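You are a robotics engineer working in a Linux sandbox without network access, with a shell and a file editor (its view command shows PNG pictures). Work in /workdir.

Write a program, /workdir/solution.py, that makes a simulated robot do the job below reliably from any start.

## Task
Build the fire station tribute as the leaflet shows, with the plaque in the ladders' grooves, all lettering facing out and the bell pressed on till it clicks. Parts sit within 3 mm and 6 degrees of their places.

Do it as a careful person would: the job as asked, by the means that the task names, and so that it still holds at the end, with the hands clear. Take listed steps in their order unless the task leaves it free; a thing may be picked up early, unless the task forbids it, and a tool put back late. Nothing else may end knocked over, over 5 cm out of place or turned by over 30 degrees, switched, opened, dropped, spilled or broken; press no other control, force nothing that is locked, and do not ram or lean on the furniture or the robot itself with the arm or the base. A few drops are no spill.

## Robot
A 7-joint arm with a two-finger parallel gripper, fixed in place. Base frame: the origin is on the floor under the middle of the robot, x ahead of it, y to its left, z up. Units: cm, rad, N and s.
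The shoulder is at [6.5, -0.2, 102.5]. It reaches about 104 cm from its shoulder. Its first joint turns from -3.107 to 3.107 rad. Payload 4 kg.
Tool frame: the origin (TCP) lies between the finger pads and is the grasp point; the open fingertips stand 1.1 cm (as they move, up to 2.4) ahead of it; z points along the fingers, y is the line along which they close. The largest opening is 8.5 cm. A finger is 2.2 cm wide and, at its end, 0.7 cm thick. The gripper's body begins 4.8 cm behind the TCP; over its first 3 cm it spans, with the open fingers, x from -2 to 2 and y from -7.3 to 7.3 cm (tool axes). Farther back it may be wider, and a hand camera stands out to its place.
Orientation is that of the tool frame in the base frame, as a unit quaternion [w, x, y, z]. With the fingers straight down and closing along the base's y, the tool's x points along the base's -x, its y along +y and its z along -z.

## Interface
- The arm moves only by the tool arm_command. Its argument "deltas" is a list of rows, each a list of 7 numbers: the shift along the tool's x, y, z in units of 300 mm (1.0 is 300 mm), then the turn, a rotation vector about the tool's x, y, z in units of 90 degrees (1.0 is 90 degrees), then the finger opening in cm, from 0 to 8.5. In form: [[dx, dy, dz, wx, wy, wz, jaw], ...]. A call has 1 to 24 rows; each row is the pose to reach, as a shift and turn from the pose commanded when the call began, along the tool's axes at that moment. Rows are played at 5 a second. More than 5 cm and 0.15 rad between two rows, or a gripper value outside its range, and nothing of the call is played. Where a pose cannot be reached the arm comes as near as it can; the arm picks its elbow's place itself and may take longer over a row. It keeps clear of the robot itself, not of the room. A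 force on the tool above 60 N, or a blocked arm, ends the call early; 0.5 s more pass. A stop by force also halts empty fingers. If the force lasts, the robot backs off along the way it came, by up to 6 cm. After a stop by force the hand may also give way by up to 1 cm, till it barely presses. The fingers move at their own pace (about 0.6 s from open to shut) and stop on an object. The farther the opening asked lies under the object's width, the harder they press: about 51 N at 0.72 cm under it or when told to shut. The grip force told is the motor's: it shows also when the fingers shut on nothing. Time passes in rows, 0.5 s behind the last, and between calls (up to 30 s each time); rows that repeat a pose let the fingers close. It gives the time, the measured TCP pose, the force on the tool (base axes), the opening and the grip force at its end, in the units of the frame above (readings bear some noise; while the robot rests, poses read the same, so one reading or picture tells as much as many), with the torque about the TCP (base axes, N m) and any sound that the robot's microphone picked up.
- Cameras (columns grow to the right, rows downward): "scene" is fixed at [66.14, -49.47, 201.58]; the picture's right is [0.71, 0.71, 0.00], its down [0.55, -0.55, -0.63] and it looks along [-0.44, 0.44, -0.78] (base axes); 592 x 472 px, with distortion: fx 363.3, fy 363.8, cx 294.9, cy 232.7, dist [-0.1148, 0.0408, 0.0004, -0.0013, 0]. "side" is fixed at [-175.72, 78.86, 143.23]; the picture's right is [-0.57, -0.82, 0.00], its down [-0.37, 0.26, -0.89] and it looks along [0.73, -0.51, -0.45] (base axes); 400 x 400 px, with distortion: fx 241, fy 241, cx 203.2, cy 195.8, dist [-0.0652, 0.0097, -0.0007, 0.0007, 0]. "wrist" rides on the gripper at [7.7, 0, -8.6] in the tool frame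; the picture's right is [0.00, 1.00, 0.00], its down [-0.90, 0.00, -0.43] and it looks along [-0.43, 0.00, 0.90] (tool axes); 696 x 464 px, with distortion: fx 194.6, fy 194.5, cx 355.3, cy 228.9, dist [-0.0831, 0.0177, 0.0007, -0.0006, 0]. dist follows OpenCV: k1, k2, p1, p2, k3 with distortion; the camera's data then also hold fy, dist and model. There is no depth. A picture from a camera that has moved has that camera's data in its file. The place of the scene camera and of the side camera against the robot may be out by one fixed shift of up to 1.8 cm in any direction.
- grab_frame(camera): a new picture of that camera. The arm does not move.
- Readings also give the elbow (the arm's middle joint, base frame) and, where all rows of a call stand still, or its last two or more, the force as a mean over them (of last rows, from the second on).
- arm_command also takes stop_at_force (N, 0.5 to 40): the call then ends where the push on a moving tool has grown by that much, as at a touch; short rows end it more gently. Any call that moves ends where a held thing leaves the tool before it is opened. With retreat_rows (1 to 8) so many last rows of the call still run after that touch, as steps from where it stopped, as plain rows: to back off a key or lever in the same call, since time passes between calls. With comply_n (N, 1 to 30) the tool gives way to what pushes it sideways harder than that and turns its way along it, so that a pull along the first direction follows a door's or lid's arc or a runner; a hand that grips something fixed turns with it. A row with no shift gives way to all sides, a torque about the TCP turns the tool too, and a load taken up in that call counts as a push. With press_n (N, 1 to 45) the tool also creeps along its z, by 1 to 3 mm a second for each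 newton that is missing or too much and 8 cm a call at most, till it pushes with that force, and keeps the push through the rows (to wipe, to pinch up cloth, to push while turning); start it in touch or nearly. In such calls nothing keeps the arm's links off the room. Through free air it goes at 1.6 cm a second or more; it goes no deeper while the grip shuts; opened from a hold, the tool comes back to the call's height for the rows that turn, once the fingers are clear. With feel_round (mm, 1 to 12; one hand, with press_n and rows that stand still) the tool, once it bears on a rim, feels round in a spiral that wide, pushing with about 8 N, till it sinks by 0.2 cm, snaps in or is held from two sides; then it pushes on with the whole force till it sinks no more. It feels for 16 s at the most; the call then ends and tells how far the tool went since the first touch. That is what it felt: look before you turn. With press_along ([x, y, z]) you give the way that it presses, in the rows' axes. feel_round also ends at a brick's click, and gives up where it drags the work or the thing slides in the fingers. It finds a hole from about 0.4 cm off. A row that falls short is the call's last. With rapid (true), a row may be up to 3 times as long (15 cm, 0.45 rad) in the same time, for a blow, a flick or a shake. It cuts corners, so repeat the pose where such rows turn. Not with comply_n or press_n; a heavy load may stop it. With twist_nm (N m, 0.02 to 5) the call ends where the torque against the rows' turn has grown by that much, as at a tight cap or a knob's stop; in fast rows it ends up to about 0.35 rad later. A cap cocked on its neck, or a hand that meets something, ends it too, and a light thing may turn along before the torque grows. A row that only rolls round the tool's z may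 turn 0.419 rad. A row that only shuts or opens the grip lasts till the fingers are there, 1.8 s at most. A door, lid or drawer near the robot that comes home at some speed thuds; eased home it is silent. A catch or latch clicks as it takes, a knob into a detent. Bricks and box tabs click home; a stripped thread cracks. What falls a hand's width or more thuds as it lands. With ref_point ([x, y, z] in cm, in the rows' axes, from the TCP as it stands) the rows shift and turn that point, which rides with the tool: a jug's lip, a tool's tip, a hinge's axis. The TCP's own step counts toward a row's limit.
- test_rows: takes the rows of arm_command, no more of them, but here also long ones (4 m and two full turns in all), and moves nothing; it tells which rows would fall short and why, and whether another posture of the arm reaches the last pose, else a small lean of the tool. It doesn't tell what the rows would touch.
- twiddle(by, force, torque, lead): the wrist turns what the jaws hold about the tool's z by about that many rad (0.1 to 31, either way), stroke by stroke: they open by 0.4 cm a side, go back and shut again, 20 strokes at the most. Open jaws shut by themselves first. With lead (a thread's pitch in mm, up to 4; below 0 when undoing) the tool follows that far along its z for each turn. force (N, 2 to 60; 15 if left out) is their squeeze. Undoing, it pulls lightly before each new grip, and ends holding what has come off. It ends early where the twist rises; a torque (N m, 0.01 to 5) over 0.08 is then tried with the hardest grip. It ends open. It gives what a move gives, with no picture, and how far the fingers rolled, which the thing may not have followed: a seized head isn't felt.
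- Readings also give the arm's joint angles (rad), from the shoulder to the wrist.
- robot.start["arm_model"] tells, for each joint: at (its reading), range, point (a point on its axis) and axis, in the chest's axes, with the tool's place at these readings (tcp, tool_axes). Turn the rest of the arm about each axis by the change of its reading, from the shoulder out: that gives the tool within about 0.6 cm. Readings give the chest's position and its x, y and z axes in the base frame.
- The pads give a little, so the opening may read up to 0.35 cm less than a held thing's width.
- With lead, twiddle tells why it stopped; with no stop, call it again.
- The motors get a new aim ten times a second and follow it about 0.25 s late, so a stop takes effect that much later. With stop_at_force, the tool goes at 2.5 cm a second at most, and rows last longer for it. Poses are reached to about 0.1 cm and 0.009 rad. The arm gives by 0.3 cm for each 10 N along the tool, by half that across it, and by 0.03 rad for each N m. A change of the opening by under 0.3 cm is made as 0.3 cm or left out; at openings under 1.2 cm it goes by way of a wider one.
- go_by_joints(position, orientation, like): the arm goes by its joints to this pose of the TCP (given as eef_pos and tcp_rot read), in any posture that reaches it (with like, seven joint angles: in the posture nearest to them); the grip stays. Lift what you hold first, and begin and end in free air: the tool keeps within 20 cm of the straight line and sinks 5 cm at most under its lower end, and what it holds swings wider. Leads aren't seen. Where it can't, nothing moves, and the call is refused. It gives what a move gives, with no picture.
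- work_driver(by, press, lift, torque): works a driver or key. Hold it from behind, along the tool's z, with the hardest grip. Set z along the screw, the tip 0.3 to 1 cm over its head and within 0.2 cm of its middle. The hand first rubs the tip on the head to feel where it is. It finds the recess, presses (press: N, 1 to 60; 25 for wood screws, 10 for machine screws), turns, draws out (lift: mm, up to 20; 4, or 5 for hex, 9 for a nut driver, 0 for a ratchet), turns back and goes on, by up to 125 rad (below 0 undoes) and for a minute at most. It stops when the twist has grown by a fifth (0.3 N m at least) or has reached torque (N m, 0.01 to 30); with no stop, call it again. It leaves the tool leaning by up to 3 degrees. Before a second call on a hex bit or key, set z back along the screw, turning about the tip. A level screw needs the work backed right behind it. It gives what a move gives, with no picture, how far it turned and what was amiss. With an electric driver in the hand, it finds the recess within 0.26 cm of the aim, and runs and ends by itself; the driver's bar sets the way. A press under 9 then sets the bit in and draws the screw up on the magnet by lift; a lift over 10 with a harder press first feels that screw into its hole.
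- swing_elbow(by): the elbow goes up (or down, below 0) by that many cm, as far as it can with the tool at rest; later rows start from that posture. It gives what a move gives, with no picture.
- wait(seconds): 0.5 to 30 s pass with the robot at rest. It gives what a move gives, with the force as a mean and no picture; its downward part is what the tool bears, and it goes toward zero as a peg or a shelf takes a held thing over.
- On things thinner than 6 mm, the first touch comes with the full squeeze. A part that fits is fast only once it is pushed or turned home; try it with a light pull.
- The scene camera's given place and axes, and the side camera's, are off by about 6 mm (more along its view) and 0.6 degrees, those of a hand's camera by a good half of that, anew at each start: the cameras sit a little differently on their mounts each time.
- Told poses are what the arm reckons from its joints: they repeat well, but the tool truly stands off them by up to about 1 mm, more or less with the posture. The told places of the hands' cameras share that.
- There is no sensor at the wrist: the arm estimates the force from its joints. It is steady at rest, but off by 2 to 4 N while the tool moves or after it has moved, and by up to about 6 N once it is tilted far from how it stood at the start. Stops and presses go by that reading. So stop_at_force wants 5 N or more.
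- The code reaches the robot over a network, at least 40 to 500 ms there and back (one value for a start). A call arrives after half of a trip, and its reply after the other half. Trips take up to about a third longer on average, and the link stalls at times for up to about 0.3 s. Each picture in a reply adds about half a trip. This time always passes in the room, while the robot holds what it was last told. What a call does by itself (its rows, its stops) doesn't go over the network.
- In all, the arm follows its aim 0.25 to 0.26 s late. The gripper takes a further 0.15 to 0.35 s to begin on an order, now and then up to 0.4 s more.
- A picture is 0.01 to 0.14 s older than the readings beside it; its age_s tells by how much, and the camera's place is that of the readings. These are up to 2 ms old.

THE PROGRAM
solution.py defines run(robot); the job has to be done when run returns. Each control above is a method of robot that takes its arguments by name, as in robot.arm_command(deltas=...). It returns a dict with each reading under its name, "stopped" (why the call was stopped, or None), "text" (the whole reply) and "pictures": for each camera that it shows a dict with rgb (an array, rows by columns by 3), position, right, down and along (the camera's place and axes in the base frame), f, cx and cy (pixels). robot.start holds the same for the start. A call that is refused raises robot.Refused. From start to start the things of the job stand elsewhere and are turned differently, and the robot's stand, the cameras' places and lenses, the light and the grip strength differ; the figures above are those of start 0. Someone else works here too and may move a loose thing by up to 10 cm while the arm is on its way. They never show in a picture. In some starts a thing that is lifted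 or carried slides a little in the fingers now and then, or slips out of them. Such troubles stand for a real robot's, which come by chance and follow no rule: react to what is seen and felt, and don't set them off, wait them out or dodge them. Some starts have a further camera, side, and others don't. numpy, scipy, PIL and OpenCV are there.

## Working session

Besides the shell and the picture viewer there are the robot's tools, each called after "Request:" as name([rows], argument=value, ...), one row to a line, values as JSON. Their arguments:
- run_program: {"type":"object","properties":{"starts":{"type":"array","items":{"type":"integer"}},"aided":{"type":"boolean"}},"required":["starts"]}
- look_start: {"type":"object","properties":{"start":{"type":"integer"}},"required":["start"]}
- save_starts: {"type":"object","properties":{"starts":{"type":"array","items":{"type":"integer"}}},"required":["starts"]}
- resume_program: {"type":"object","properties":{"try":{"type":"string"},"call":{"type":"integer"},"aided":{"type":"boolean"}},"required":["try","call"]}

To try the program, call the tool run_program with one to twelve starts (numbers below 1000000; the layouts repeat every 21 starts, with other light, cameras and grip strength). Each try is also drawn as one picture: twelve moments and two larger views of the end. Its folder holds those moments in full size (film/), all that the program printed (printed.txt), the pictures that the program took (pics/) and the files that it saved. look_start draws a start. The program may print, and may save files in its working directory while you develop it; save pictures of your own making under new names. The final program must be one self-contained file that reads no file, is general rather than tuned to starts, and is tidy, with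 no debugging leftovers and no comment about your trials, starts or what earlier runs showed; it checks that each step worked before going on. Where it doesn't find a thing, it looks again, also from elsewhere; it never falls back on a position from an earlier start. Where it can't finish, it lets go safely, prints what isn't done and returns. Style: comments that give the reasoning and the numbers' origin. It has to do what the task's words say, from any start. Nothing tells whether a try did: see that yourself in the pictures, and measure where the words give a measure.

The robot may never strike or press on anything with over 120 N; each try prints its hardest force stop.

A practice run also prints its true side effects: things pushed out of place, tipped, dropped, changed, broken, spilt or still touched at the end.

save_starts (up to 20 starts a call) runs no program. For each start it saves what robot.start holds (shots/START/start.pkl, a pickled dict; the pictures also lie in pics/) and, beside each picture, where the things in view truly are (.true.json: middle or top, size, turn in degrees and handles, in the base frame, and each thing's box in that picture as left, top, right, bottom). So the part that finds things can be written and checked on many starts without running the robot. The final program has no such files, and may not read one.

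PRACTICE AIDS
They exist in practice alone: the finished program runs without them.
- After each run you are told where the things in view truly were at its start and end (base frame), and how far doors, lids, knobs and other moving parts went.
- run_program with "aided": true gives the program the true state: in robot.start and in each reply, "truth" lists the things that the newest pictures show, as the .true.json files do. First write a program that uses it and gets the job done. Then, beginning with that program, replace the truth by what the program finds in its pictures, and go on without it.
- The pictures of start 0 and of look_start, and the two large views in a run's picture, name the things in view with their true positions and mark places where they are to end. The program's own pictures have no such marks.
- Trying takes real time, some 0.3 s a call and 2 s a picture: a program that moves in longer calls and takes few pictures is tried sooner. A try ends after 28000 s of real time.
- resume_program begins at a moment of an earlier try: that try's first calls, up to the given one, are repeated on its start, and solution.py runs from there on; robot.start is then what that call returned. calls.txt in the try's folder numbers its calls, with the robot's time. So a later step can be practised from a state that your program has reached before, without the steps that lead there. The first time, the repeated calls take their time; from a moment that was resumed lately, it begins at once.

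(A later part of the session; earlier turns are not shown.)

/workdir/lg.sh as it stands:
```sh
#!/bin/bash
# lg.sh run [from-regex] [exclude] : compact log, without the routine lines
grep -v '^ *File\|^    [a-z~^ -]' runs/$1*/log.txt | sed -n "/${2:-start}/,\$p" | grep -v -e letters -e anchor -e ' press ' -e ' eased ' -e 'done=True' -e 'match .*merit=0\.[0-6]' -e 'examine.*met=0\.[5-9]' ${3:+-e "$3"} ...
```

Request:
run_program(starts=[61,63,64,65,66,67], aided=true)

```text
start 61: the program ran to its end; ended at 1842 s after 768 calls; force stops 0; side effects: none; picture: runs/026_start61/film.png
truly, at the start (base frame, cm): black name plate middle [40.9, 55.7, 76.4], turned -45.0 degrees; gold name plate middle [31.0, 45.8, 76.4], turned -45.0 degrees; white name plate middle [35.9, 50.8, 76.4], turned -45.0 degrees; gold number two block middle [33.0, 61.3, 75.6], turned 70.0 degrees; gold number four block middle [76.1, 17.4, 75.6], turned 136.0 degrees; grooved model ladder middle [72.0, 30.3, 79.7], turned -45.0 degrees; grooved model ladder middle [77.3, 25.0, 79.7], turned -45.0 degrees; finished plaque middle [68.4, 21.1, 78.6], turned -45.0 degrees; red top beam middle [26.7, 40.6, 75.9], turned -60.0 degrees; yellow model hydrant middle [40.5, 46.6, 77.6], turned -173.0 degrees; gold model bell middle [44.2, 30.9, 76.3], turned -79.0 degrees; blue project board middle [53.2, 36.3, 75.1], turned -45.0 degrees; large red hexagon base middle [56.1, 39.1, 76.4], turned -45.0 degrees
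truly, at the end (base frame, cm): black name plate middle [48.8, 41.1, 76.9], turned -105.0 degrees; gold name plate middle [50.7, 33.8, 76.9], turned -45.0 degrees; white name plate middle [58.0, 31.8, 76.9], turned 15.0 degrees; gold number two block middle [52.0, 37.3, 78.2], turned -45.0 degrees; gold number four block middle [54.3, 35.0, 78.2], turned -45.0 degrees; grooved model ladder middle [54.5, 43.0, 81.3], turned -45.0 degrees; grooved model ladder middle [60.0, 37.5, 81.3], turned 135.0 degrees; finished plaque middle [57.2, 40.2, 81.6], turned -45.0 degrees; red top beam middle [57.3, 40.2, 86.5], turned 135.0 degrees; yellow model hydrant middle [51.0, 41.6, 80.0], turned -165.0 degrees; gold model bell middle [57.3, 40.2, 88.3], turned -120.0 degrees; large red hexagon base middle [56.1, 39.1, 76.4], turned -45.0 degrees; blue project board middle [53.2, 36.3, 75.1], turned -45.0 degrees; leaflet middle [75.2, 58.2, 87.3], turned -35.0 degrees
The tribute is built.
cpu 191 {'dropped': 4, 'gauge': 1, 'missed': 1, 'square': 3, 'plan': 20}

start 63: the program ran to its end; ended at 1360 s after 632 calls; force stops 0; side effects: none; picture: runs/026_start63/film.png
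truly, at the start (base frame, cm): black name plate middle [33.8, 62.8, 76.4], turned -45.0 degrees; gold name plate middle [23.9, 52.9, 76.4], turned -45.0 degrees; white name plate middle [28.8, 57.8, 76.4], turned -45.0 degrees; gold number two block middle [15.5, 53.2, 75.6], turned -93.0 degrees; gold number four block middle [62.8, 21.1, 75.6], turned 107.0 degrees; grooved model ladder middle [64.9, 37.3, 79.7], turned -45.0 degrees; grooved model ladder middle [70.2, 32.0, 79.7], turned -45.0 degrees; finished plaque middle [61.4, 28.2, 78.6], turned -45.0 degrees; red top beam middle [52.3, 16.1, 75.9], turned -50.0 degrees; yellow model hydrant middle [34.3, 67.1, 77.6], turned 33.0 degrees; gold model bell middle [35.3, 38.7, 76.3], turned 127.0 degrees
truly, at the end (base frame, cm): black name plate middle [41.7, 48.2, 76.9], turned -105.0 degrees; gold name plate middle [43.6, 40.8, 76.9], turned -46.0 degrees; white name plate middle [51.0, 38.9, 76.9], turned 15.0 degrees; gold number two block middle [44.9, 44.4, 78.2], turned -45.0 degrees; gold number four block middle [47.1, 42.1, 78.2], turned -45.0 degrees; grooved model ladder middle [47.4, 50.1, 81.3], turned -45.0 degrees; grooved model ladder middle [52.9, 44.6, 81.3], turned 135.0 degrees; finished plaque middle [50.1, 47.3, 81.6], turned -45.0 degrees; red top beam middle [50.1, 47.3, 86.5], turned 135.0 degrees; yellow model hydrant middle [44.0, 48.7, 80.0], turned -166.0 degrees; gold model bell middle [50.1, 47.3, 88.3], turned 99.0 degrees; large red hexagon base middle [49.0, 46.2, 76.4], turned -45.0 degrees; blue project board middle [46.2, 43.4, 75.1], turned -45.0 degrees; leaflet middle [63.3, 69.3, 87.3], turned -49.0 degrees
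The tribute is built.
cpu 211 {'lost': 1, 'dropped': 4, 'moved': 1, 'square': 2, 'plan': 16}

start 64: the program ran to its end; ended at 1128 s after 537 calls; force stops 0; side effects: trib hydrant on the floor; picture: runs/026_start64/film.png
truly, at the start (base frame, cm): black name plate middle [30.3, 59.3, 76.4], turned -45.0 degrees; gold name plate middle [20.4, 49.4, 76.4], turned -45.0 degrees; white name plate middle [25.3, 54.3, 76.4], turned -45.0 degrees; gold number two block middle [21.1, 38.5, 75.6], turned -108.0 degrees; grooved model ladder middle [61.4, 33.8, 79.7], turned -45.0 degrees; grooved model ladder middle [66.7, 28.5, 79.7], turned -45.0 degrees; finished plaque middle [57.8, 24.6, 78.6], turned -45.0 degrees; red top beam middle [38.6, 21.5, 75.9], turned 118.0 degrees; yellow model hydrant middle [27.9, 67.4, 77.6], turned -115.0 degrees; gold model bell middle [68.6, 24.0, 76.3], turned 28.0 degrees; blue project board middle [42.6, 39.8, 75.1], turned -45.0 degrees; large red hexagon base middle [45.5, 42.6, 76.4], turned -45.0 degrees
truly, at the end (base frame, cm): black name plate middle [38.1, 44.6, 76.9], turned -105.0 degrees; gold name plate middle [40.1, 37.2, 76.9], turned -45.0 degrees; white name plate middle [47.4, 35.3, 76.9], turned 15.0 degrees; gold number two block middle [41.3, 40.8, 78.2], turned -45.0 degrees; gold number four block middle [43.6, 38.5, 78.2], turned -45.0 degrees; grooved model ladder middle [43.8, 46.5, 81.3], turned -44.0 degrees; grooved model ladder middle [66.7, 28.5, 79.7], turned -45.0 degrees; finished plaque middle [57.8, 24.6, 78.6], turned -45.0 degrees; red top beam middle [38.6, 21.5, 75.9], turned 118.0 degrees; yellow model hydrant middle [10.5, 23.1, 1.4], turned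 -115.0 degrees; large red hexagon base middle [45.5, 42.6, 76.4], turned -45.0 degrees; blue project board middle [42.6, 39.8, 75.1], turned -45.0 degrees; leaflet middle [65.0, 62.1, 87.3], turned -52.0 degrees
truly, parts that move: brown kit box inner wall turns from 90 (shut) to 0 (open) degrees: -0 at the start, -0 to -0 on the way, -0 at the end
ValueError('matmul: Input operand 1 does not have enough dimensions (has 0, gufunc core with signature (n?,k),(k,m?)->(n?,m?) requires 1)')
cpu 180 {'STUCK': 1, 'lost': 6, 'dropped': 4, 'moved': 1, 'plan': 10}

start 65: the program ran to its end; ended at 2572 s after 984 calls; force stops 0; side effects: none; picture: runs/026_start65/film.png
truly, at the start (base frame, cm): black name plate middle [33.8, 62.8, 76.4], turned -45.0 degrees; gold name plate middle [23.9, 52.9, 76.4], turned -45.0 degrees; white name plate middle [28.8, 57.8, 76.4], turned -45.0 degrees; gold number two block middle [19.1, 59.8, 75.6], turned 109.0 degrees; gold number four block middle [24.7, 40.6, 75.3], turned -28.0 degrees; grooved model ladder middle [64.9, 37.3, 79.7], turned -45.0 degrees; grooved model ladder middle [70.2, 32.0, 79.7], turned -45.0 degrees; finished plaque middle [61.4, 28.2, 78.6], turned -45.0 degrees; red top beam middle [44.6, 31.1, 75.9], turned -70.0 degrees; yellow model hydrant middle [32.8, 71.8, 77.6], turned -147.0 degrees; gold model bell middle [55.5, 18.0, 76.3], turned 95.0 degrees; large red hexagon base middle [49.0, 46.2, 76.4], turned -45.0 degrees; blue project board middle [46.2, 43.4, 75.1], turned -45.0 degrees
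truly, at the end (base frame, cm): black name plate middle [41.6, 48.2, 76.9], turned -105.0 degrees; gold name plate middle [43.7, 40.8, 76.9], turned -45.0 degrees; white name plate middle [51.0, 38.9, 76.9], turned 15.0 degrees; gold number two block middle [44.9, 44.4, 78.2], turned -45.0 degrees; gold number four block middle [47.2, 42.1, 78.2], turned -45.0 degrees; grooved model ladder middle [52.9, 44.6, 81.3], turned 135.0 degrees; grooved model ladder middle [47.4, 50.1, 81.3], turned -45.0 degrees; finished plaque middle [50.1, 47.3, 81.6], turned -45.0 degrees; red top beam middle [50.1, 47.4, 86.5], turned 135.0 degrees; yellow model hydrant middle [44.0, 48.7, 80.0], turned -165.0 degrees; gold model bell middle [50.1, 47.4, 88.3], turned 97.0 degrees; large red hexagon base middle [49.0, 46.2, 76.4], turned -45.0 degrees; blue project board middle [46.2, 43.4, 75.1], turned -45.0 degrees; leaflet middle [66.7, 67.7, 87.3], turned -40.0 degrees
The tribute is built.
cpu 303 {'lost': 1, 'dropped': 4, 'gauge': 1, 'feel': 1, 'noroute': 2, 'doubt': 1, 'square': 2, 'clear': 2, 'plan': 27}

start 66: the program ran to its end; ended at 1820 s after 716 calls; force stops 0; side effects: none; picture: runs/026_start66/film.png
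truly, at the start (base frame, cm): black name plate middle [40.9, 62.8, 76.4], turned -45.0 degrees; gold name plate middle [31.0, 52.9, 76.4], turned -45.0 degrees; white name plate middle [35.9, 57.8, 76.4], turned -45.0 degrees; gold number two block middle [33.5, 54.9, 75.6], turned -123.0 degrees; gold number four block middle [38.6, 33.9, 75.4], turned -22.0 degrees; grooved model ladder middle [72.0, 37.3, 79.7], turned -45.0 degrees; grooved model ladder middle [77.3, 32.0, 79.7], turned -45.0 degrees; finished plaque middle [68.4, 28.2, 78.6], turned -45.0 degrees; red top beam middle [73.3, 19.7, 75.9], turned -102.0 degrees; yellow model hydrant middle [45.6, 54.4, 77.6], turned 9.0 degrees; gold model bell middle [52.7, 22.9, 76.3], turned -83.0 degrees; blue project board middle [53.2, 43.4, 75.1], turned -45.0 degrees; large red hexagon base middle [56.1, 46.2, 76.4], turned -45.0 degrees
truly, at the end (base frame, cm): black name plate middle [48.8, 48.3, 76.9], turned -105.0 degrees; gold name plate middle [50.6, 40.9, 76.9], turned -45.0 degrees; white name plate middle [57.9, 38.8, 76.9], turned 15.0 degrees; gold number two block middle [51.9, 44.4, 78.2], turned -45.0 degrees; gold number four block middle [54.2, 42.1, 78.2], turned -46.0 degrees; grooved model ladder middle [54.4, 50.1, 81.3], turned -46.0 degrees; grooved model ladder middle [59.9, 44.5, 81.3], turned 134.0 degrees; finished plaque middle [57.1, 47.3, 81.6], turned -46.0 degrees; red top beam middle [57.2, 47.3, 86.5], turned 134.0 degrees; yellow model hydrant middle [51.0, 48.5, 80.0], turned -45.0 degrees; gold model bell middle [57.2, 47.3, 88.3], turned -28.0 degrees; large red hexagon base middle [56.0, 46.2, 76.4], turned -46.0 degrees; blue project board middle [53.2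, 43.4, 75.1], turned -45.0 degrees; leaflet middle [77.9, 60.8, 87.3], turned -40.0 degrees
The tribute is built.
cpu 253 {'dropped': 5, 'gauge': 1, 'moved': 1, 'square': 1, 'plan': 18}

start 67: the program ran to its end; ended at 1548 s after 748 calls; force stops 0; side effects: none; picture: runs/026_start67/film.png
truly, at the start (base frame, cm): black name plate middle [37.3, 52.2, 76.4], turned -45.0 degrees; gold name plate middle [27.4, 42.3, 76.4], turned -45.0 degrees; white name plate middle [32.4, 47.2, 76.4], turned -45.0 degrees; gold number two block middle [29.2, 34.6, 75.6], turned 177.0 degrees; gold number four block middle [40.3, 46.0, 75.6], turned 90.0 degrees; grooved model ladder middle [68.4, 26.7, 79.7], turned -45.0 degrees; grooved model ladder middle [73.7, 21.4, 79.7], turned -45.0 degrees; finished plaque middle [64.9, 17.5, 78.6], turned -45.0 degrees; red top beam middle [57.6, 11.5, 75.9], turned -75.0 degrees; yellow model hydrant middle [40.9, 54.0, 77.6], turned -91.0 degrees; gold model bell middle [34.6, 25.5, 76.3], turned 171.0 degrees; large red hexagon base middle [52.5, 35.6, 76.4], turned -45.0 degrees; blue project board middle [49.7, 32.7, 75.1], turned -45.0 degrees; leaflet middle [77.3, 47.6, 87.3], turned -42.0 degrees
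truly, at the end (base frame, cm): black name plate middle [45.2, 37.6, 76.9], turned -105.0 degrees; gold name plate middle [47.1, 30.2, 76.9], turned -45.0 degrees; white name plate middle [54.5, 28.2, 76.9], turned 15.0 degrees; gold number two block middle [48.4, 33.7, 78.2], turned -45.0 degrees; gold number four block middle [50.7, 31.4, 78.2], turned -45.0 degrees; grooved model ladder middle [50.9, 39.5, 81.3], turned -45.0 degrees; grooved model ladder middle [56.4, 33.9, 81.3], turned 135.0 degrees; finished plaque middle [53.6, 36.8, 81.6], turned -45.0 degrees; red top beam middle [53.7, 36.6, 86.5], turned -45.0 degrees; yellow model hydrant middle [47.5, 38.1, 80.0], turned -165.0 degrees; gold model bell middle [53.7, 36.6, 88.3], turned 165.0 degrees; large red hexagon base middle [52.5, 35.6, 76.4], turned -45.0 degrees; blue project board middle [49.7, 32.7, 75.1], turned -45.0 degrees; leaflet middle [77.3, 47.6, 87.3], turned -42.0 degrees
The tribute is built.
cpu 177 {'lost': 2, 'dropped': 4, 'doubt': 3, 'square': 1, 'plan': 16}
```

```bash
cd /workdir; tail -22 runs/026_start64/log.txt | cut -c1-150; W=135 ./lg.sh 026_start64 'hydrant .*plan' 'hover\|done=True' | head -20; echo; W=135 ./lg.sh 026_start65 start 'match\|hover\|done=True' | grep -v 'before.*met=\.[5-9]\|grip gap\|lower.*height=-\?\.0' | sed -n '/sabotage/,$p' | head -100
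```

```text
 496 left ladder  lost     lost=['hydrant']
 515              anchor   met=[0.69 0.67] d=[ 0.07  0.24  0.04 -0.06  0.01 -0.01 -0.01  0.03]
 519 left ladder  examine  met=0.53 shade=0.53
 519 left ladder  seen     err[ 0.03  0.01 -0.03] yaw-2 tilt0 off=[-0. -0.  1.] done=False
 519 left ladder  plan     w=1 tip=[ 0.  -0.   7.6] lean=[0, 0] to=final up=[-0. -0.  1.]
 524 left ladder  before   err[ 0.05 -0.02 -0.03] yaw-1 tilt0 met=0.51 w=1 kind=grip lean=0.3
 527 left ladder  grip     gap=1.0 width=1
 531 left ladder  hover    err[ 0.03 -0.08  0.01] yaw-1 tilt0 met=0.35 slide=-0.01 sunk=0.35 d=[-0.01  0.35 -0.1 ]
 531              anchor   met=[0.69] d=[0.02 0.11 0.02 0.01]
 535 left ladder  lower    height=0.02 stopped=False off=[-0.02  0.06  0.03  0.07  0.2   0.17]
Traceback (most recent call last):
  File "solution.py", line 2277, in run
    real_run(Recorder(robot))
    ~~~~~~~~^^^^^^^^^^^^^^^^^
  File "solution.py", line 2203, in run
    worker.build()
    ~~~~~~~~~~~~^^
  File "solution.py", line 2162, in build
    trace("seen", part, pose=part.pose, off=pose_step(inv(bench.home(part)) @ part.pose) if self.done(part) else part.pose[2, :3], done=self.done(part
                                                      ~~~~~~~~~~~~~~~~~~~~~~^~~~~~~~~~~
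ValueError: matmul: Input operand 1 does not have enough dimensions (has 0, gufunc core with signature (n?,k),(k,m?)->(n?,m?) requires 1)

 286 hydrant plan w=2.44 tip=[0 0 3.45] lean=[0, 0] to=final up=[0 0 1.]
 290 hydrant before err[.31 0 .03] yaw-121 tilt0 met=.56 w=2.44 kind=grip lean=.12
 293 hydrant grip gap=2.36 width=2.44
 295 hydrant sabotage share=.33 z=86.93
 297 hydrant dropped z=12.06
 318 hydrant match err[-.08 .18 -.03] yaw177 tilt92 score=.82 met=.41 shade=.89 merit=.92 up=[.12 -.99 -.08]
 326 gold upright upright=.95 inverted=.52
 331 white upright upright=.89 inverted=.4
 344 hydrant seen err[.1 -.07 0 ] yaw-0 tilt92 off=[-.9 .43 -.03] done=False
 344 hydrant plan w=5.67 tip=[.45 -1.21 2.83] lean=[0, 0] to=board up=[-.9 .43 -.03]
 349 hydrant before err[.07 -.07 .01] yaw-0 tilt92 met=.45 w=5.67 kind=pinch lean=.21
 352 hydrant grip gap=5.64 width=5.67
 354 event heard=None stopped=stopped in row 16: the held thing left the tool; the commanded pose is guard=None
 354 hydrant dropped z=8.64
 355 event heard=thud, thud stopped= guard=None
 383 gold upright upright=.93 inverted=.47
 388 white upright upright=.86 inverted=.38
 396 hydrant lost lost=['hydrant']
 415 hydrant lost lost=['hydrant']
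 434 hydrant lost lost=['hydrant']

 80 gold sabotage share=.33 z=84.91
 82 gold dropped z=10.04
 111 gold upright upright=.35 inverted=.95
 111 gold seen err[-.04 .01 -.05] yaw-1 tilt0 off=[0 0 1.] done=False
 111 gold plan w=5 tip=[0 -.85 1.6 ] lean=[0, 0] to=final up=[0 0 1.]
 131 gold upright upright=.95 inverted=.38
 135 white seen err[-.01 .06 -.05] yaw-0 tilt0 off=[0 0 1.] done=False
 135 white plan w=5 tip=[0 -.85 1.6 ] lean=[0, 0] to=final up=[0 0 1.]
 162 digit 2 seen err[-.05 0 -.05] yaw-0 tilt0 off=[0 0 1.] done=False
 162 digit 2 plan w=3.4 tip=[0 0 .6] lean=[0, 0] to=final up=[0 0 1.]
 187 digit 4 seen err[-.04 -.01 0 ] yaw1 tilt30 off=[.15 .42 .9 ] done=False
 187 digit 4 plan w=2.5 tip=[0 -.65 .6 ] lean=[26, 0] to=board up=[0 0 1.]
 205 digit 4 seen err[-.06 .03 -.05] yaw-0 tilt0 off=[0 0 1.] done=False
 205 digit 4 plan w=3.4 tip=[.42 0 .6 ] lean=[0, 0] to=final up=[0 0 1.]
 209 digit 4 before err[-2.12 -6.65 -.05] yaw-1 tilt0 met=.07 w=3.4 kind=grip lean=.18
 232 digit 4 seen err[-.03 .05 -.05] yaw0 tilt0 off=[0 0 1.] done=False
 232 digit 4 plan w=3.4 tip=[.42 0 .6 ] lean=[0, 0] to=final up=[0 0 1.]
 259 hydrant seen err[.18 -.16 0 ] yaw-120 tilt0 off=[0 0 1.] done=False
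 259 hydrant plan w=2.44 tip=[.06 -.03 3.45] lean=[8, 8] to=final up=[0 0 1.]
 284 left ladder seen err[-.03 .01 -.05] yaw0 tilt0 off=[0 0 1.] done=False
 284 left ladder plan w=1 tip=[.17 0 7.61] lean=[8, 8] to=final up=[0 0 1.]
 293 left ladder sabotage share=1 z=95.72
 295 left ladder dropped z=20.86
 324 gold upright upright=.94 inverted=.35
 350 right ladder seen err[-.04 .03 -.05] yaw0 tilt0 off=[0 0 1.] done=False
 350 right ladder plan w=1 tip=[0 0 7.6] lean=[0, 0] to=final up=[0 0 1.]
 374 plaque seen err[-.05 -.04 -.05] yaw-1 tilt0 off=[0 0 1.] done=False
 374 plaque plan w=.4 tip=[0 0 5.2] lean=[0, 0] to=final up=[0 0 1.]
 383 plaque sabotage share=.45 z=94.78
 384 event heard=thud stopped= guard=None
 385 plaque dropped z=19.93
 414 gold upright upright=.94 inverted=.37
 443 plaque upright upright=.23 inverted=.84
 443 plaque seen err[-.02 -.12 0 ] yaw-150 tilt90 off=[-1. 0 0] done=False
 443 plaque plan w=.4 tip=[.85 0 5.55] lean=[45, 45] to=slot up=[0 0 1.]
 464 plaque upright upright=.95 inverted=.24
 464 plaque seen err[.03 .01 .04] yaw-0 tilt0 off=[0 .01 1. ] done=False
 464 plaque plan w=.4 tip=[0 0 5.2] lean=[0, 0] to=final up=[0 0 1.]
 482 plaque lower height=.12 stopped=False off=[-.03 .04 .13 -.1 -.12 -.01]
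 489 plaque upright upright=.84 inverted=.2
 493 beam seen err[-.03 -.07 -.05] yaw-1 tilt0 off=[0 0 1.] done=False
 493 beam plan w=1.8 tip=[0 0 .3] lean=[0, 0] to=final up=[0 0 1.]
 503 beam sabotage share=.53 z=89.92
 505 beam dropped z=14.97
 507 square joints=[20 52.31 -55.12 67.09 41.6 79.81 53. ]
 536 gold upright upright=.97 inverted=.36
 549 digit 4 examine met=.34 shade=.79
 549 digit 4 doubt err[-.06 -.22 -.45] yaw3 tilt0 off=[-.3 .02 0 0 -.01 -6.26]
 553 digit 4 seen err[.01 -.02 -.05] yaw-0 tilt0 off=[0 0 1.] done=False
 553 digit 4 plan w=3.48 tip=[.57 -.04 .96] lean=[22, 22] to=board up=[0 0 1.]
 575 gold upright upright=.95 inverted=.36
 589 digit 4 seen err[-.02 -.03 -.05] yaw-0 tilt0 off=[0 0 1.] done=False
 589 right ladder clear 
 593 right ladder plan w=1 tip=[0 0 7.6] lean=[0, 0] to=board up=[0 0 1.]
 612 plaque clear 
 616 plaque examine met=.27 shade=.09
 616 plaque lost lost=['plaque']
 640 plaque upright upright=.2 inverted=.88
 640 plaque plan w=6.22 tip=[0 .1 2.24] lean=[0, 0] to=board up=[0 -1. 0]
 659 digit 4 plan w=3.4 tip=[.42 0 .6 ] lean=[0, 0] to=final up=[0 0 1.]
 685 gold upright upright=.96 inverted=.34
 711 right ladder seen err[.01 .02 -.05] yaw2 tilt0 off=[0 0 1.] done=False
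 711 right ladder plan w=1 tip=[0 0 7.6] lean=[0, 0] to=final up=[0 0 1.]
 739 plaque upright upright=.2 inverted=.89
 739 plaque seen err[-.02 .08 -.05] yaw-0 tilt90 off=[0 -1. 0] done=False
 739 plaque plan w=6.1 tip=[0 -.15 -.06] lean=[15, 15] to=board up=[0 -1. 0]
 758 plaque upright upright=.2 inverted=.89
 758 plaque seen err[-.05 .12 -.05] yaw-1 tilt90 off=[0 -1. 0] done=False
 758 plaque plan w=6.1 tip=[0 -.42 .05] lean=[30, 30] to=board up=[0 -1. 0]
 776 plaque upright upright=.86 inverted=.2
 776 plaque seen err[.02 .09 -.05] yaw-1 tilt90 off=[0 -1. 0] done=False
 776 plaque plan w=6.1 tip=[0 -.42 4.05] lean=[30, 60] to=slot up=[0 0 1.]
 784 plaque noroute 
 784 plaque noroute 
 789 plaque gauge err[.21 -.29 -.05] yaw-0 tilt1 d=[-.04 .45 0 0 0 .25]
 800 plaque lower height=1.5 stopped=True off=[0 .06 1.51 .11 -.12 -.04]
 803 plaque lower height=1.48 stopped=True off=[.02 -.02 1.48 -.24 -.03 .08]
 817 plaque lower height=1.49 stopped=True off=[-.01 0 1.5 -.22 -.26 -.05]
 821 plaque lower height=1.47 stopped=True off=[.02 .03 1.48 .11 -.12 -.04]
 826 plaque lower height=1.49 stopped=True off=[-.04 .04 1.49 .22 -.01 .19]
 827 event heard=None stopped=stopped in row 2: it sank and bears again, or is held from two sides; guard=None
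 827 plaque feel height=.07 off=[.16 .3 .08 1.52 -.07 -.37]
 829 square joints=[46.7 68.41 51.51 127.31 35.29 -89.5 -39.42]
 837 plaque upright upright=.92 inverted=.31
 837 plaque seen err[-.02 .11 .29] yaw-0 tilt3 off=[.01 .02 1. ] done=False
 837 plaque plan w=.4 tip=[0 0 5.2] lean=[1, 0] to=final up=[0 0 1.]
 857 plaque lower height=.35 stopped=True off=[-.09 -.02 .36 .4 -.02 .06]
 864 plaque upright upright=.82 inverted=.21
 869 beam seen err[0 .01 -.05] yaw180 tilt90 off=[0 1. 0] done=False
 869 beam plan w=1.4 tip=[-2.2 .55 .7 ] lean=[0, 45] to=aslant up=[0 .71 .71]
 889 beam seen err[-.02 -.04 -.05] yaw179 tilt0 off=[0 0 1.] done=False
 889 beam plan w=1.8 tip=[0 0 .3] lean=[0, 0] to=final up=[0 0 1.]
 915 bell seen err[.03 -.03 -.08] yaw128 tilt0 off=[0 0 1.] done=False
 915 bell plan w=1.86 tip=[0 0 .9] lean=[0, 0] to=final up=[0 0 1.]
 945 event heard=snap stopped= guard=None
 962 gold upright upright=.96 inverted=.35
```

```bash
cd /workdir && ls && wc -l src/*.py && cat mk.sh && ls runs | tail -30
```

```text
ba.py
brief.py
cal0.pkl
cal6.pkl
dev.py
ed.py
exp1.py
exp2.py
exp3.py
exp4.py
exp5.py
explib.py
goon.py
lg.sh
mk.sh
pics
q.py
rec.py
replay.py
runs
sab.py
shots
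solution.py
src
src_021
src_025
start0
t1.py
t10.py
t11.py
t12.py
t13.py
t14.py
t15.py
t16.py
t17.py
t18.py
t19.py
t2.py
t3.py
t4.py
t5.py
t6.py
t7.py
t8.py
t9.py
tab.py
truth.py
vis.py
why.py
   228 src/a_geom.py
   158 src/b_view.py
   171 src/c_parts.py
    51 src/d_hand.py
   176 src/e_arm.py
    91 src/f_base.py
   221 src/g_find.py
   317 src/h_bench.py
   320 src/i_plan.py
   479 src/j_work.py
  2212 total
#!/bin/bash
# ./mk.sh "rec.py sab.py" "extra python line"
cat src/*.py $1 > solution.py; [ -n "$2" ] && printf '\n%s\n' "$2" >> solution.py; python -c "import solution"
021_start31
022_start18
023_start22
023_start24
023_start27
023_start31
023_start36
023_start39
024_start42
024_start43
024_start44
024_start45
024_start46
024_start47
024_start48
024_start49
024_start51
024_start53
024_start54
024_start56
025_start57
025_start58
025_start59
025_start60
026_start61
026_start63
026_start64
026_start65
026_start66
026_start67
```

```bash
cd /workdir && cat src/j_work.py
```

```text
# ---------------------------------------------------------------------------------------------
# The work
# ---------------------------------------------------------------------------------------------

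ROUNDS = 250                                    # each looks at a part; a smooth job takes 35
PICKS = 18                                      # for one part; after a fall it may need five
SURVEY = ((0, -13), (-15, -13), (-32, -12), (-34, 8), (-14, 11), (14, 11), (34, 8), (32, -12),
          (15, -13))
# The slots leave under 1 mm of play, so tries round a missed one lie about that far apart.  Their
# x points to the robot, since the arm drifts outwards by a third of a millimetre on its way down.
HOPS = np.r_[[(0, 0)], polygon(0.1, 4)[[0, 2, 1, 3]], polygon(0.19, 8)] + (0.035, 0)


class Stuck(Exception):
    """The job can't go on; the text tells why."""


class Worker:
    """Looks, picks and places.  held is the part in the fingers and grasp its pose in the tool."""

    def __init__(self, arm, bench, offset):
        self.arm, self.bench, self.offset = arm, bench, offset
        self.held = self.grasp = None
        self.clicked = False
        self.random = np.random.default_rng(0)

    # Going about and looking

    def look(self):
        view = self.arm.picture()
        view.camera = view.told @ self.offset
        view.layers = classify(view, self.bench.board)
        return view

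    def rise(self, height):
        """Straight up, till the tool is at least that high over the board."""
        arm = self.arm
        arm.move(drawn_in(shift(z=max(0, self.bench.board[2, 3] + height - arm.aim[2, 3])) @ arm.aim))

    def travel(self, goal, jaw=None, feeling=True):
        """Goes to the pose by a free way; False if there is none, or the arm didn't get there.

        The fingers go to a new opening once they are up.  The way down ends at a touch, since
        something may have been put there, or the held part may have slid down.
        """
        arm = self.arm
        gap = round(min(max(arm.gap, 0), OPEN), 1)
        corners = route(self.bench, arm.aim, goal, gap, jaw or gap,
                        self.held and (self.held, self.grasp))
        if corners is None:
            trace("noroute", self.held)
            return False
        if jaw is not None and abs(jaw - arm.jaw) > 0.05:
            if len(corners) > 1 and not arm.move(corners.pop(0), stride=3.0):
                return False
            arm.jaw = jaw
        if not feeling:
            return arm.move(*corners, stride=3.0)
        return ((len(corners) < 2 or arm.move(*corners[:-1], stride=3.0))
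                and arm.move(goal, stride=1.5, stop_at_force=12))

    def look_from(self, eye, yaw):
        """A picture from above that point, as low as is safe, or None."""
        points, slack = hand_points(0.0, OPEN)
        for height in np.arange(11, 22, 1.5):
            pose = drawn_in(shift(*eye[:2], self.bench.board[2, 3] + height) @ rot_z(yaw)
                            @ shift(-MOUNT[0, 3]) @ DOWN)
            if pose is not None and self.bench.clearance(apply(pose, points), slack) > 1.2:
                return self.look() if self.travel(pose, OPEN, feeling=False) else None
        return None

    def look_at(self, point, sides):
        """Pictures of the point from 11 cm to each of those sides (headings), the nearer first."""
        views, outward = [], heading(point - SHOULDER)
        for side in sorted(wrap(np.array(sides) - outward),
                           key=lambda side: abs(side - unfold(self.arm.aim)[5])):
            # Where the wrist can't face the point, the camera looks past the outside of a finger.
            roll = side if abs(side) < 135 else side - 70 * np.sign(side)
            view = self.look_from(point + apply(rot_z(outward + side), [11, 0, 0]), outward + roll)
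            if view is not None:
                views.append(view)
        return views

    def follow_base(self, views):
        """False if the views don't show the base in its place; it is then found anew."""
        bench = self.bench
        if bench.anchor(views):
            return True
        self.rise(24)
        base = find_base(self.arm, [bench.base[:3, 3]], bench.board[2, 3] + 24)
        if base is None:
            raise Stuck("can't find the base any more")
        bench.move_base(base)
        bench.anchor([self.look()])
        return False

    def survey(self, first=False):
        """Looks over the whole board, and finds the parts that are missing or have moved."""
        arm, bench = self.arm, self.bench
        # Not everything is known now, so the hand stays well over all that is.
        top = max(apply(pose, shape.corners)[:, 2].max() for shape, pose in bench.things())
        height, views = max(15.5, top - bench.board[2, 3] + 5.5), []
        self.rise(height)
        arm.jaw = OPEN
        for spot in SURVEY:
            # Later rounds look from slightly other places, past what may have hidden a part.
            x, y, roll = self.random.uniform(-1, 1, 3) * [3, 3, 20] * (not first)
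            arm.move(look_pose(apply(bench.board, [spot[0] + x, spot[1] + y, 0]), height, roll))
            views.append(self.look())
        if first:
            bench.measure_leaflet(views)
            while bench.identify(views, bench.unexplained(views), False):
                pass
        else:
            self.follow_base(best_views(views, bench.base[:3, 3], 2))
            bench.forget_moved(views)
        for on_board in (True, False):
            if bench.missing():
                bench.identify(views, bench.unexplained(views, on_board), True)
        # What lies on top of something else leaves no patch of its own.
        bench.identify(views, [bench.surroundings(part, part.last, 6) for part in bench.missing()
                               if part.last is not None], True)

    def inspect(self, part, turn):
        """Looks at the part from two sides, and checks that its neighbours are still there."""
        bench = self.bench
        if part.pose is None:
            return False
        front = heading(-part.pose[:3, 1 if abs(part.pose[2, 1]) < 0.7 else 0]) + turn
        views = self.look_at(part.centre, (front, front + 180))
        if views and bench.on_base(part.centre) and not self.follow_base(views):
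            return False
        if not views or not bench.examine(part, views):
            part.miss()
        bench.forget_moved(views)
        return part.pose is not None

    def locate(self, part, side=1):
        """Confirms the part's pose from close by; what isn't where it was is searched for."""
        bench = self.bench
        for turn in (35, -35, 65, -65, 10):
            missing = len(bench.missing())
            if self.inspect(part, side * turn) and len(bench.missing()) == missing:
                return
            trace("lost", part, lost=[other.name for other in bench.missing()])
            self.survey()
        if not self.inspect(part, 35):
            raise Stuck(f"can't find the {part.name}")

    # Picking

    def take(self, hold, depth):
        """Closes on the part and lifts it out of that depth; False if it isn't in the fingers."""
        arm, part = self.arm, hold.part
        if arm.move(part.pose @ hold.frame, stride=0.5, stop_at_force=8):
            arm.grip(0)
            trace("grip", part, gap=arm.gap, width=hold.width)
            # The pads give by up to 3 mm; a pinched part may also turn to a narrower side.
            least, most = (hold.width - 0.3, 0.25) if hold.grip else (0.25, 0.4)
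            if least < arm.gap < hold.width + most:
                self.held, self.grasp = part, hold.centred(inv(arm.pose) @ part.pose)
                arm.span, part.pose = arm.gap, None
                arm.move(shift(z=depth + 0.9) @ arm.aim, stride=0.8)
                return True
            if arm.gap < 0.2:
                part.miss()
        trace("missed", part, stopped=arm.stopped)
        self.release(hold)
        return False

    def pick(self, hold, station):
        """Goes to the part, makes sure of its place, and takes it."""
        arm, bench, part = self.arm, self.bench, hold.part
        back = shift(z=-hold.back)
        if not self.travel(part.pose @ hold.frame @ back, hold.opening):
            return False
        # Seen from here, the errors of the arm's posture drop out.  It may also have been moved.
        view, blockers = self.look(), bench.blockers(part)
        flat = bench.flattened(part, part.pose) is not None
        pose, met = fit([view], part.shape, part.pose, np.array(LEVEL if flat else ANYHOW) / 4,
                        (4, 3, 2, 1), blockers, shift(*part.centre))
        trace("before", part, view=view, pose=pose, met=met, w=hold.width, kind="flush" if hold.flush else "grip" if hold.grip else "pinch", lean=np.degrees(np.arccos(min(1, -arm.pose[2, 2]))))
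        if met < 0.3:
            part.miss()
        if met < 0.3 or part.apart(pose, part.pose) > 0.5:
            return False
        part.pose = pose
        if bench.on_base(part.centre):
            bench.doubt()
        arm.move(pose @ hold.frame @ back, stride=1.5)
        return self.take(hold, station.depth)

    def let_go(self, hold):
        if self.held:
            self.held.pose = self.held.last = self.arm.pose @ self.grasp
            self.held = self.arm.span = None
        self.arm.grip(hold.opening)

    def release(self, hold):
        self.let_go(hold)
        self.arm.move(self.arm.aim @ shift(z=-hold.back), stride=1.5)

    # Placing

    def tool_for(self, pose):
        """The tool pose that puts the held part in this pose."""
        return pose @ inv(self.grasp)

    def height(self, pose):
        """How far the held part's lowest point is over where it would be in this pose."""
        now, then = (apply(p, self.held.shape.corners)[:, 2].min()
                     for p in (self.arm.pose @ self.grasp, pose))
        return now - then

    def settle(self, pose):
        """Brings the held part to the pose, sideways to a third of a millimetre; False if blocked.

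        The motors move in steps of about 1 mm and half a degree, more than the slots' play.  Each
        new approach ends at another place between the steps, so it is made till one ends well.
        """
        arm, goal = self.arm, self.tool_for(pose)
        for attempt in range(16):
            wobble = self.random.uniform(-1, 1, 3) * [1.5, 1.5, 4]
            detour = [shift(z=0.7) @ goal @ spin(wobble)] if attempt else []
            if not arm.move(*detour, goal, stride=1.5) or self.height(pose) > 0.4:
                return False
            if norm((arm.pose @ self.grasp - pose)[:2, 3]) < 0.025 + 0.003 * attempt:
                break
        return True

    def lower(self, pose, beyond=0.15):
        """Straight down towards the pose, to a touch; tells how high the part still is."""
        arm = self.arm
        arm.move(shift(z=-self.height(pose) - beyond) @ arm.pose, stride=0.3, stop_at_force=6)
        trace("lower", self.held, height=self.height(pose), stopped=bool(arm.stopped),
              off=pose_step(inv(pose) @ arm.pose @ self.grasp))
        return self.height(pose)

    def check_grasp(self, view):
        """A part may lean by a degree or two between the pads, and may have slid down them."""
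        shape = self.held.shape
        pose, met = fit([view], shape, view.tool @ self.grasp, [0, 0.04, 0, 1.5, 0, 0.7], (2, 1, 1),
                        frame=view.tool)
        # One picture hardly tells height from distance, so a slide is taken to go straight down.
        sunk, sunk_met = fit([view], shape, shift(z=-0.3) @ pose, [0, 0, 0.15, 0, 0, 0], (3, 2, 1, 1))
        slide = pose[2, 3] - sunk[2, 3]
        trace("hover", self.held, view=view, held=self.grasp, met=met, slide=slide, sunk=sunk_met, d=pose_step(inv(view.tool) @ pose @ inv(self.grasp))[[1, 3, 5]])
        if slide > 0.15 and sunk_met > met + 0.06:
            self.grasp = inv(view.tool) @ sunk
        elif met > SURE:
            self.grasp = inv(view.tool) @ pose

    def hover(self, station):
        """Carries the part over the slot, and looks how exactly the two lie."""
        bench = self.bench
        on_base = inv(bench.base) @ station.pose
        for _ in range(2):
            if not self.travel(self.tool_for(shift(z=station.depth + 0.9) @ station.pose)):
                return False
            view = self.look()
            self.check_grasp(view)
            # From here on, the part counts as a piece of the hand that hides what is behind it.
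            view.fingers = np.r_[view.fingers, apply(view.tool @ self.grasp, self.held.shape.triangles)]
            if station.stand is not None:
                station.pose, _ = fit([view], station.stand, station.pose, [0.1, 0.1, 0, 0, 0, 1])
                return True
            found = self.follow_base([view])
            station.pose = bench.base @ on_base
            if found:
                return True
        return False

    def insert(self, station):
        """Lowers the part into its slot; where it meets the rim, it tries round it."""
        arm, depth = self.arm, station.depth
        # A stop well under the rim is the slot's floor, even if the part has slid a little.
        snug = min(depth - 0.22, 0.6)
        # Only a low slot is firm enough to be felt for.  That may drag the base, so it comes last.
        low = station.pose[2, 3] - self.bench.board[2, 3] + depth < TIER + 0.1
        inward = rot_z(heading(SHOULDER - station.pose[:3, 3]))
        for attempt, hop in enumerate(HOPS[:5] if low else HOPS):
            seat = shift(*apply(inward, [*hop, 0])) @ station.pose
            if not self.settle(shift(z=depth + 0.3) @ seat):
                return False
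            height = self.lower(seat)
            on_rim = snug < height and -0.25 < height - depth < 0.5
            if on_rim and low and attempt == 4:
                arm.play([arm.aim] * 2, press_n=10, feel_round=3, press_along=list(-arm.pose[2, :3]))
                height = self.height(seat)
                trace("feel", self.held, height=height, off=pose_step(inv(seat) @ arm.pose @ self.grasp))
            if height < snug:
                return True
            arm.move(shift(z=max(0.3, depth + 0.5 - height)) @ arm.pose, stride=0.8)
            if not on_rim:
                break
        return False

    def set_down(self, hold, pose):
        """Stands the part on the bare board, turned as in the pose but for its heading."""
        bench, part = self.bench, self.held
        spot = free_spot(bench, part, self.arm.pose[:3, 3])
        places = [Station(resting(part, turn @ pose, spot)) for turn in turns(45)]
        place = min(places, key=lambda place: min(place.cost(bench, hold), 99)
                    + distance(self.tool_for(place.pose), self.arm.aim)[1] / 200)
        for _ in range(3):
            if self.travel(self.tool_for(shift(z=2) @ place.pose)):
                self.lower(place.pose, 1.5)
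                return place.pose
            self.arm.move(shift(z=2) @ self.arm.aim)
        raise Stuck(f"found no way to carry the {part.name}")

    def retake(self, hold, pose):
        """Takes the part afresh where it was set down, since it may have slid in the fingers.

        Let go, it settles flat, and the open fingers stay round it so that it can't topple.
        """
        part = self.held
        self.let_go(hold)
        view = self.look()
        part.pose = slid(view, part, pose)
        trace("gauge", part, view=view, pose=part.pose, d=pose_step(inv(pose) @ part.pose))
        return self.take(hold, 0)

    def press(self):
        """Presses the bell on till it clicks, with 55 N at most, and takes the load off again.

        The arm gives by 2.5 mm for each 3 N or so, partly sideways, which is made up for.
        """
        arm, clicks = self.arm, self.arm.clicks
        aim = start = arm.pose
        idle = arm.force[2]
        for _ in range(24):
            aim = shift(*(start[:3, 3] - arm.pose[:3, 3])[:2], -0.25) @ aim
            arm.play([aim] * 3, loaded=True)
            trace("press", self.held, force=arm.force, clicks=arm.clicks, off=pose_step(inv(start) @ arm.pose))
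            if arm.clicks > clicks or arm.stopped or arm.force[2] - idle > 52:
                break
        self.clicked = arm.clicks > clicks
        eased = shift(z=arm.pose[2, 3] - start[2, 3]) @ start
        arm.play([*between(arm.aim, eased, 0.4), eased, eased], loaded=True)
        trace("eased", self.held, force=arm.force, off=pose_step(inv(start) @ arm.pose))

    def place(self, hold, station):
        """Sets the part in at the station, or else down on the board."""
        part = self.held
        for tries_left in (3, 2, 1, 0):
            if not station.depth:
                if self.travel(self.tool_for(shift(z=0.9) @ station.pose)):
                    self.lower(station.pose, 0.6)
                    self.release(hold)
                    part.pose = part.last = station.then.pose
                    return
            elif self.hover(station) and self.insert(station):
                if station.final and part.shape is BELL:
                    self.press()
                break
            if station.final:
                self.bench.doubt()
            pose = self.set_down(hold, station.pose)
            if tries_left and not self.retake(hold, pose):
                return
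        self.release(hold)

    # The whole job

    def carry(self, hold, start, end):
        """One pick, which brings a part to its place or to a stop on the way there."""
        arm, bench, part = self.arm, self.bench, hold.part
        part.confirmed, part.picks = False, part.picks + 1
        if part.picks > PICKS:
            raise Stuck(f"too many tries with the {part.name}")
        trace("plan", part, w=hold.width, tip=apply(hold.frame, [0, 0, tip_ahead(hold.width)]), lean=[round(np.degrees(np.arccos(min(1, -(s.pose @ hold.frame)[2, 2])))) for s in (start, end)], to="final" if end.final else "slot" if end.depth else "aslant" if end.then is not end else "board", up=end.pose[2, :3])
        part.shunned.append(start.pose @ hold.frame)
        try:
            if self.pick(hold, start):
                part.shunned, part.absent = [], []
                self.place(hold, end)
        except Dropped:
            trace("dropped", part, z=arm.pose[2, 3] - bench.board[2, 3])
            self.release(hold)
            part.lose()
            bench.doubt()
        # Leaning far can leave the elbow or the wrist wound up.
        if np.abs(arm.joints[[2, 4]]).max() > 45:
            trace("square", None, joints=arm.joints)
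            arm.square_up(bench.board[2, 3] + 32)
        if part.pose is None:
            self.survey()

    def advance(self, part):
        """Moves the part on.  Where no pick fits, or they keep failing, neighbours go aside first."""
        bench = self.bench
        for _ in range(4):
            leg = plan(bench, part, bench.astray(part))
            other = obstacle(bench, part) if leg is None or len(part.shunned) > 4 else None
            if other:
                trace("clear", other)
                self.locate(other)
                leg, part.shunned = plan(bench, other, True), []
            if leg is None:
                break
            self.carry(*leg)
            if not other:
                return
            self.locate(part)
        raise Stuck(f"found no way to move the {part.name}")

    def done(self, part):
        if part.shape is BELL:
            return self.clicked and self.bench.seat_of(part, part.pose) is not None
        return self.bench.in_place(part)

    def build(self):
        """Always works on the first part that hasn't been seen in its place, till none is left."""
        bench = self.bench
        for _ in range(ROUNDS):
            waiting = [part for part in bench.parts if not part.confirmed]
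            if not waiting:
                return
            # What has fallen on to the base may hide or block the others, so it comes off first.
            part = next(filter(bench.astray, waiting), waiting[0])
            self.locate(part)
            if not self.done(part) and part.apart(part.pose, bench.home(part)) < 1.5:
                # It isn't pulled out again without a second look, from another side.
                trace("doubt", part, pose=part.pose, off=pose_step(inv(bench.home(part)) @ part.pose))
                self.locate(part, -1)
            trace("seen", part, pose=part.pose, off=pose_step(inv(bench.home(part)) @ part.pose) if self.done(part) else part.pose[2, :3], done=self.done(part))
            part.confirmed = self.done(part)
            if not part.confirmed:
                self.advance(part)
        raise Stuck("too many tries")

    def withdraw(self):
        """Puts down what is still held, right where it is, and takes the hand out of the way."""
        arm = self.arm
        if self.held:
            arm.span = None
            arm.move(shift(z=self.bench.board[2, 3] - arm.aim[2, 3]) @ arm.aim, stride=0.5,
                     stop_at_force=6)
            arm.grip(arm.gap + 1)
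        self.rise(24)


def set_to_work(arm, pictures):
    """Finds the base and calibrates the hand camera on it."""
    arm.square_up(110)
    hints = sorted((spot_base(View(picture)) for picture in pictures), key=lambda hint: -hint[0])
    spots, level = [pose[:3, 3] for score, pose in hints if score > 0.3], arm.pose[2, 3]
    for _ in range(3):
        base = find_base(arm, spots, level)
        if base is not None:
            offset, base, met = calibrate(calibration_views(arm, base), base)
            worker = Worker(arm, Bench(base), offset)
            trace("start", None, worker=worker, met=met)
            if met > 0.45:
                return worker
            worker.rise(24)
    return None


def run(robot):
    worker = set_to_work(Arm(robot), robot.start["pictures"].values())
    if worker is None:
        print("Nothing is built: can't find the base.")
        return
    try:
        worker.survey(first=True)
        worker.build()
        # Later steps may have disturbed earlier ones, so these are looked at once more.
        worker.bench.doubt()
        worker.build()
        print("The tribute is built.")
    except (Stuck, robot.Refused) as reason:
        left = [part.name for part in worker.bench.parts if not part.confirmed]
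        print(f"Stopped: {reason}. Not done, or not checked: {', '.join(left)}.")
    finally:
        worker.withdraw()
```

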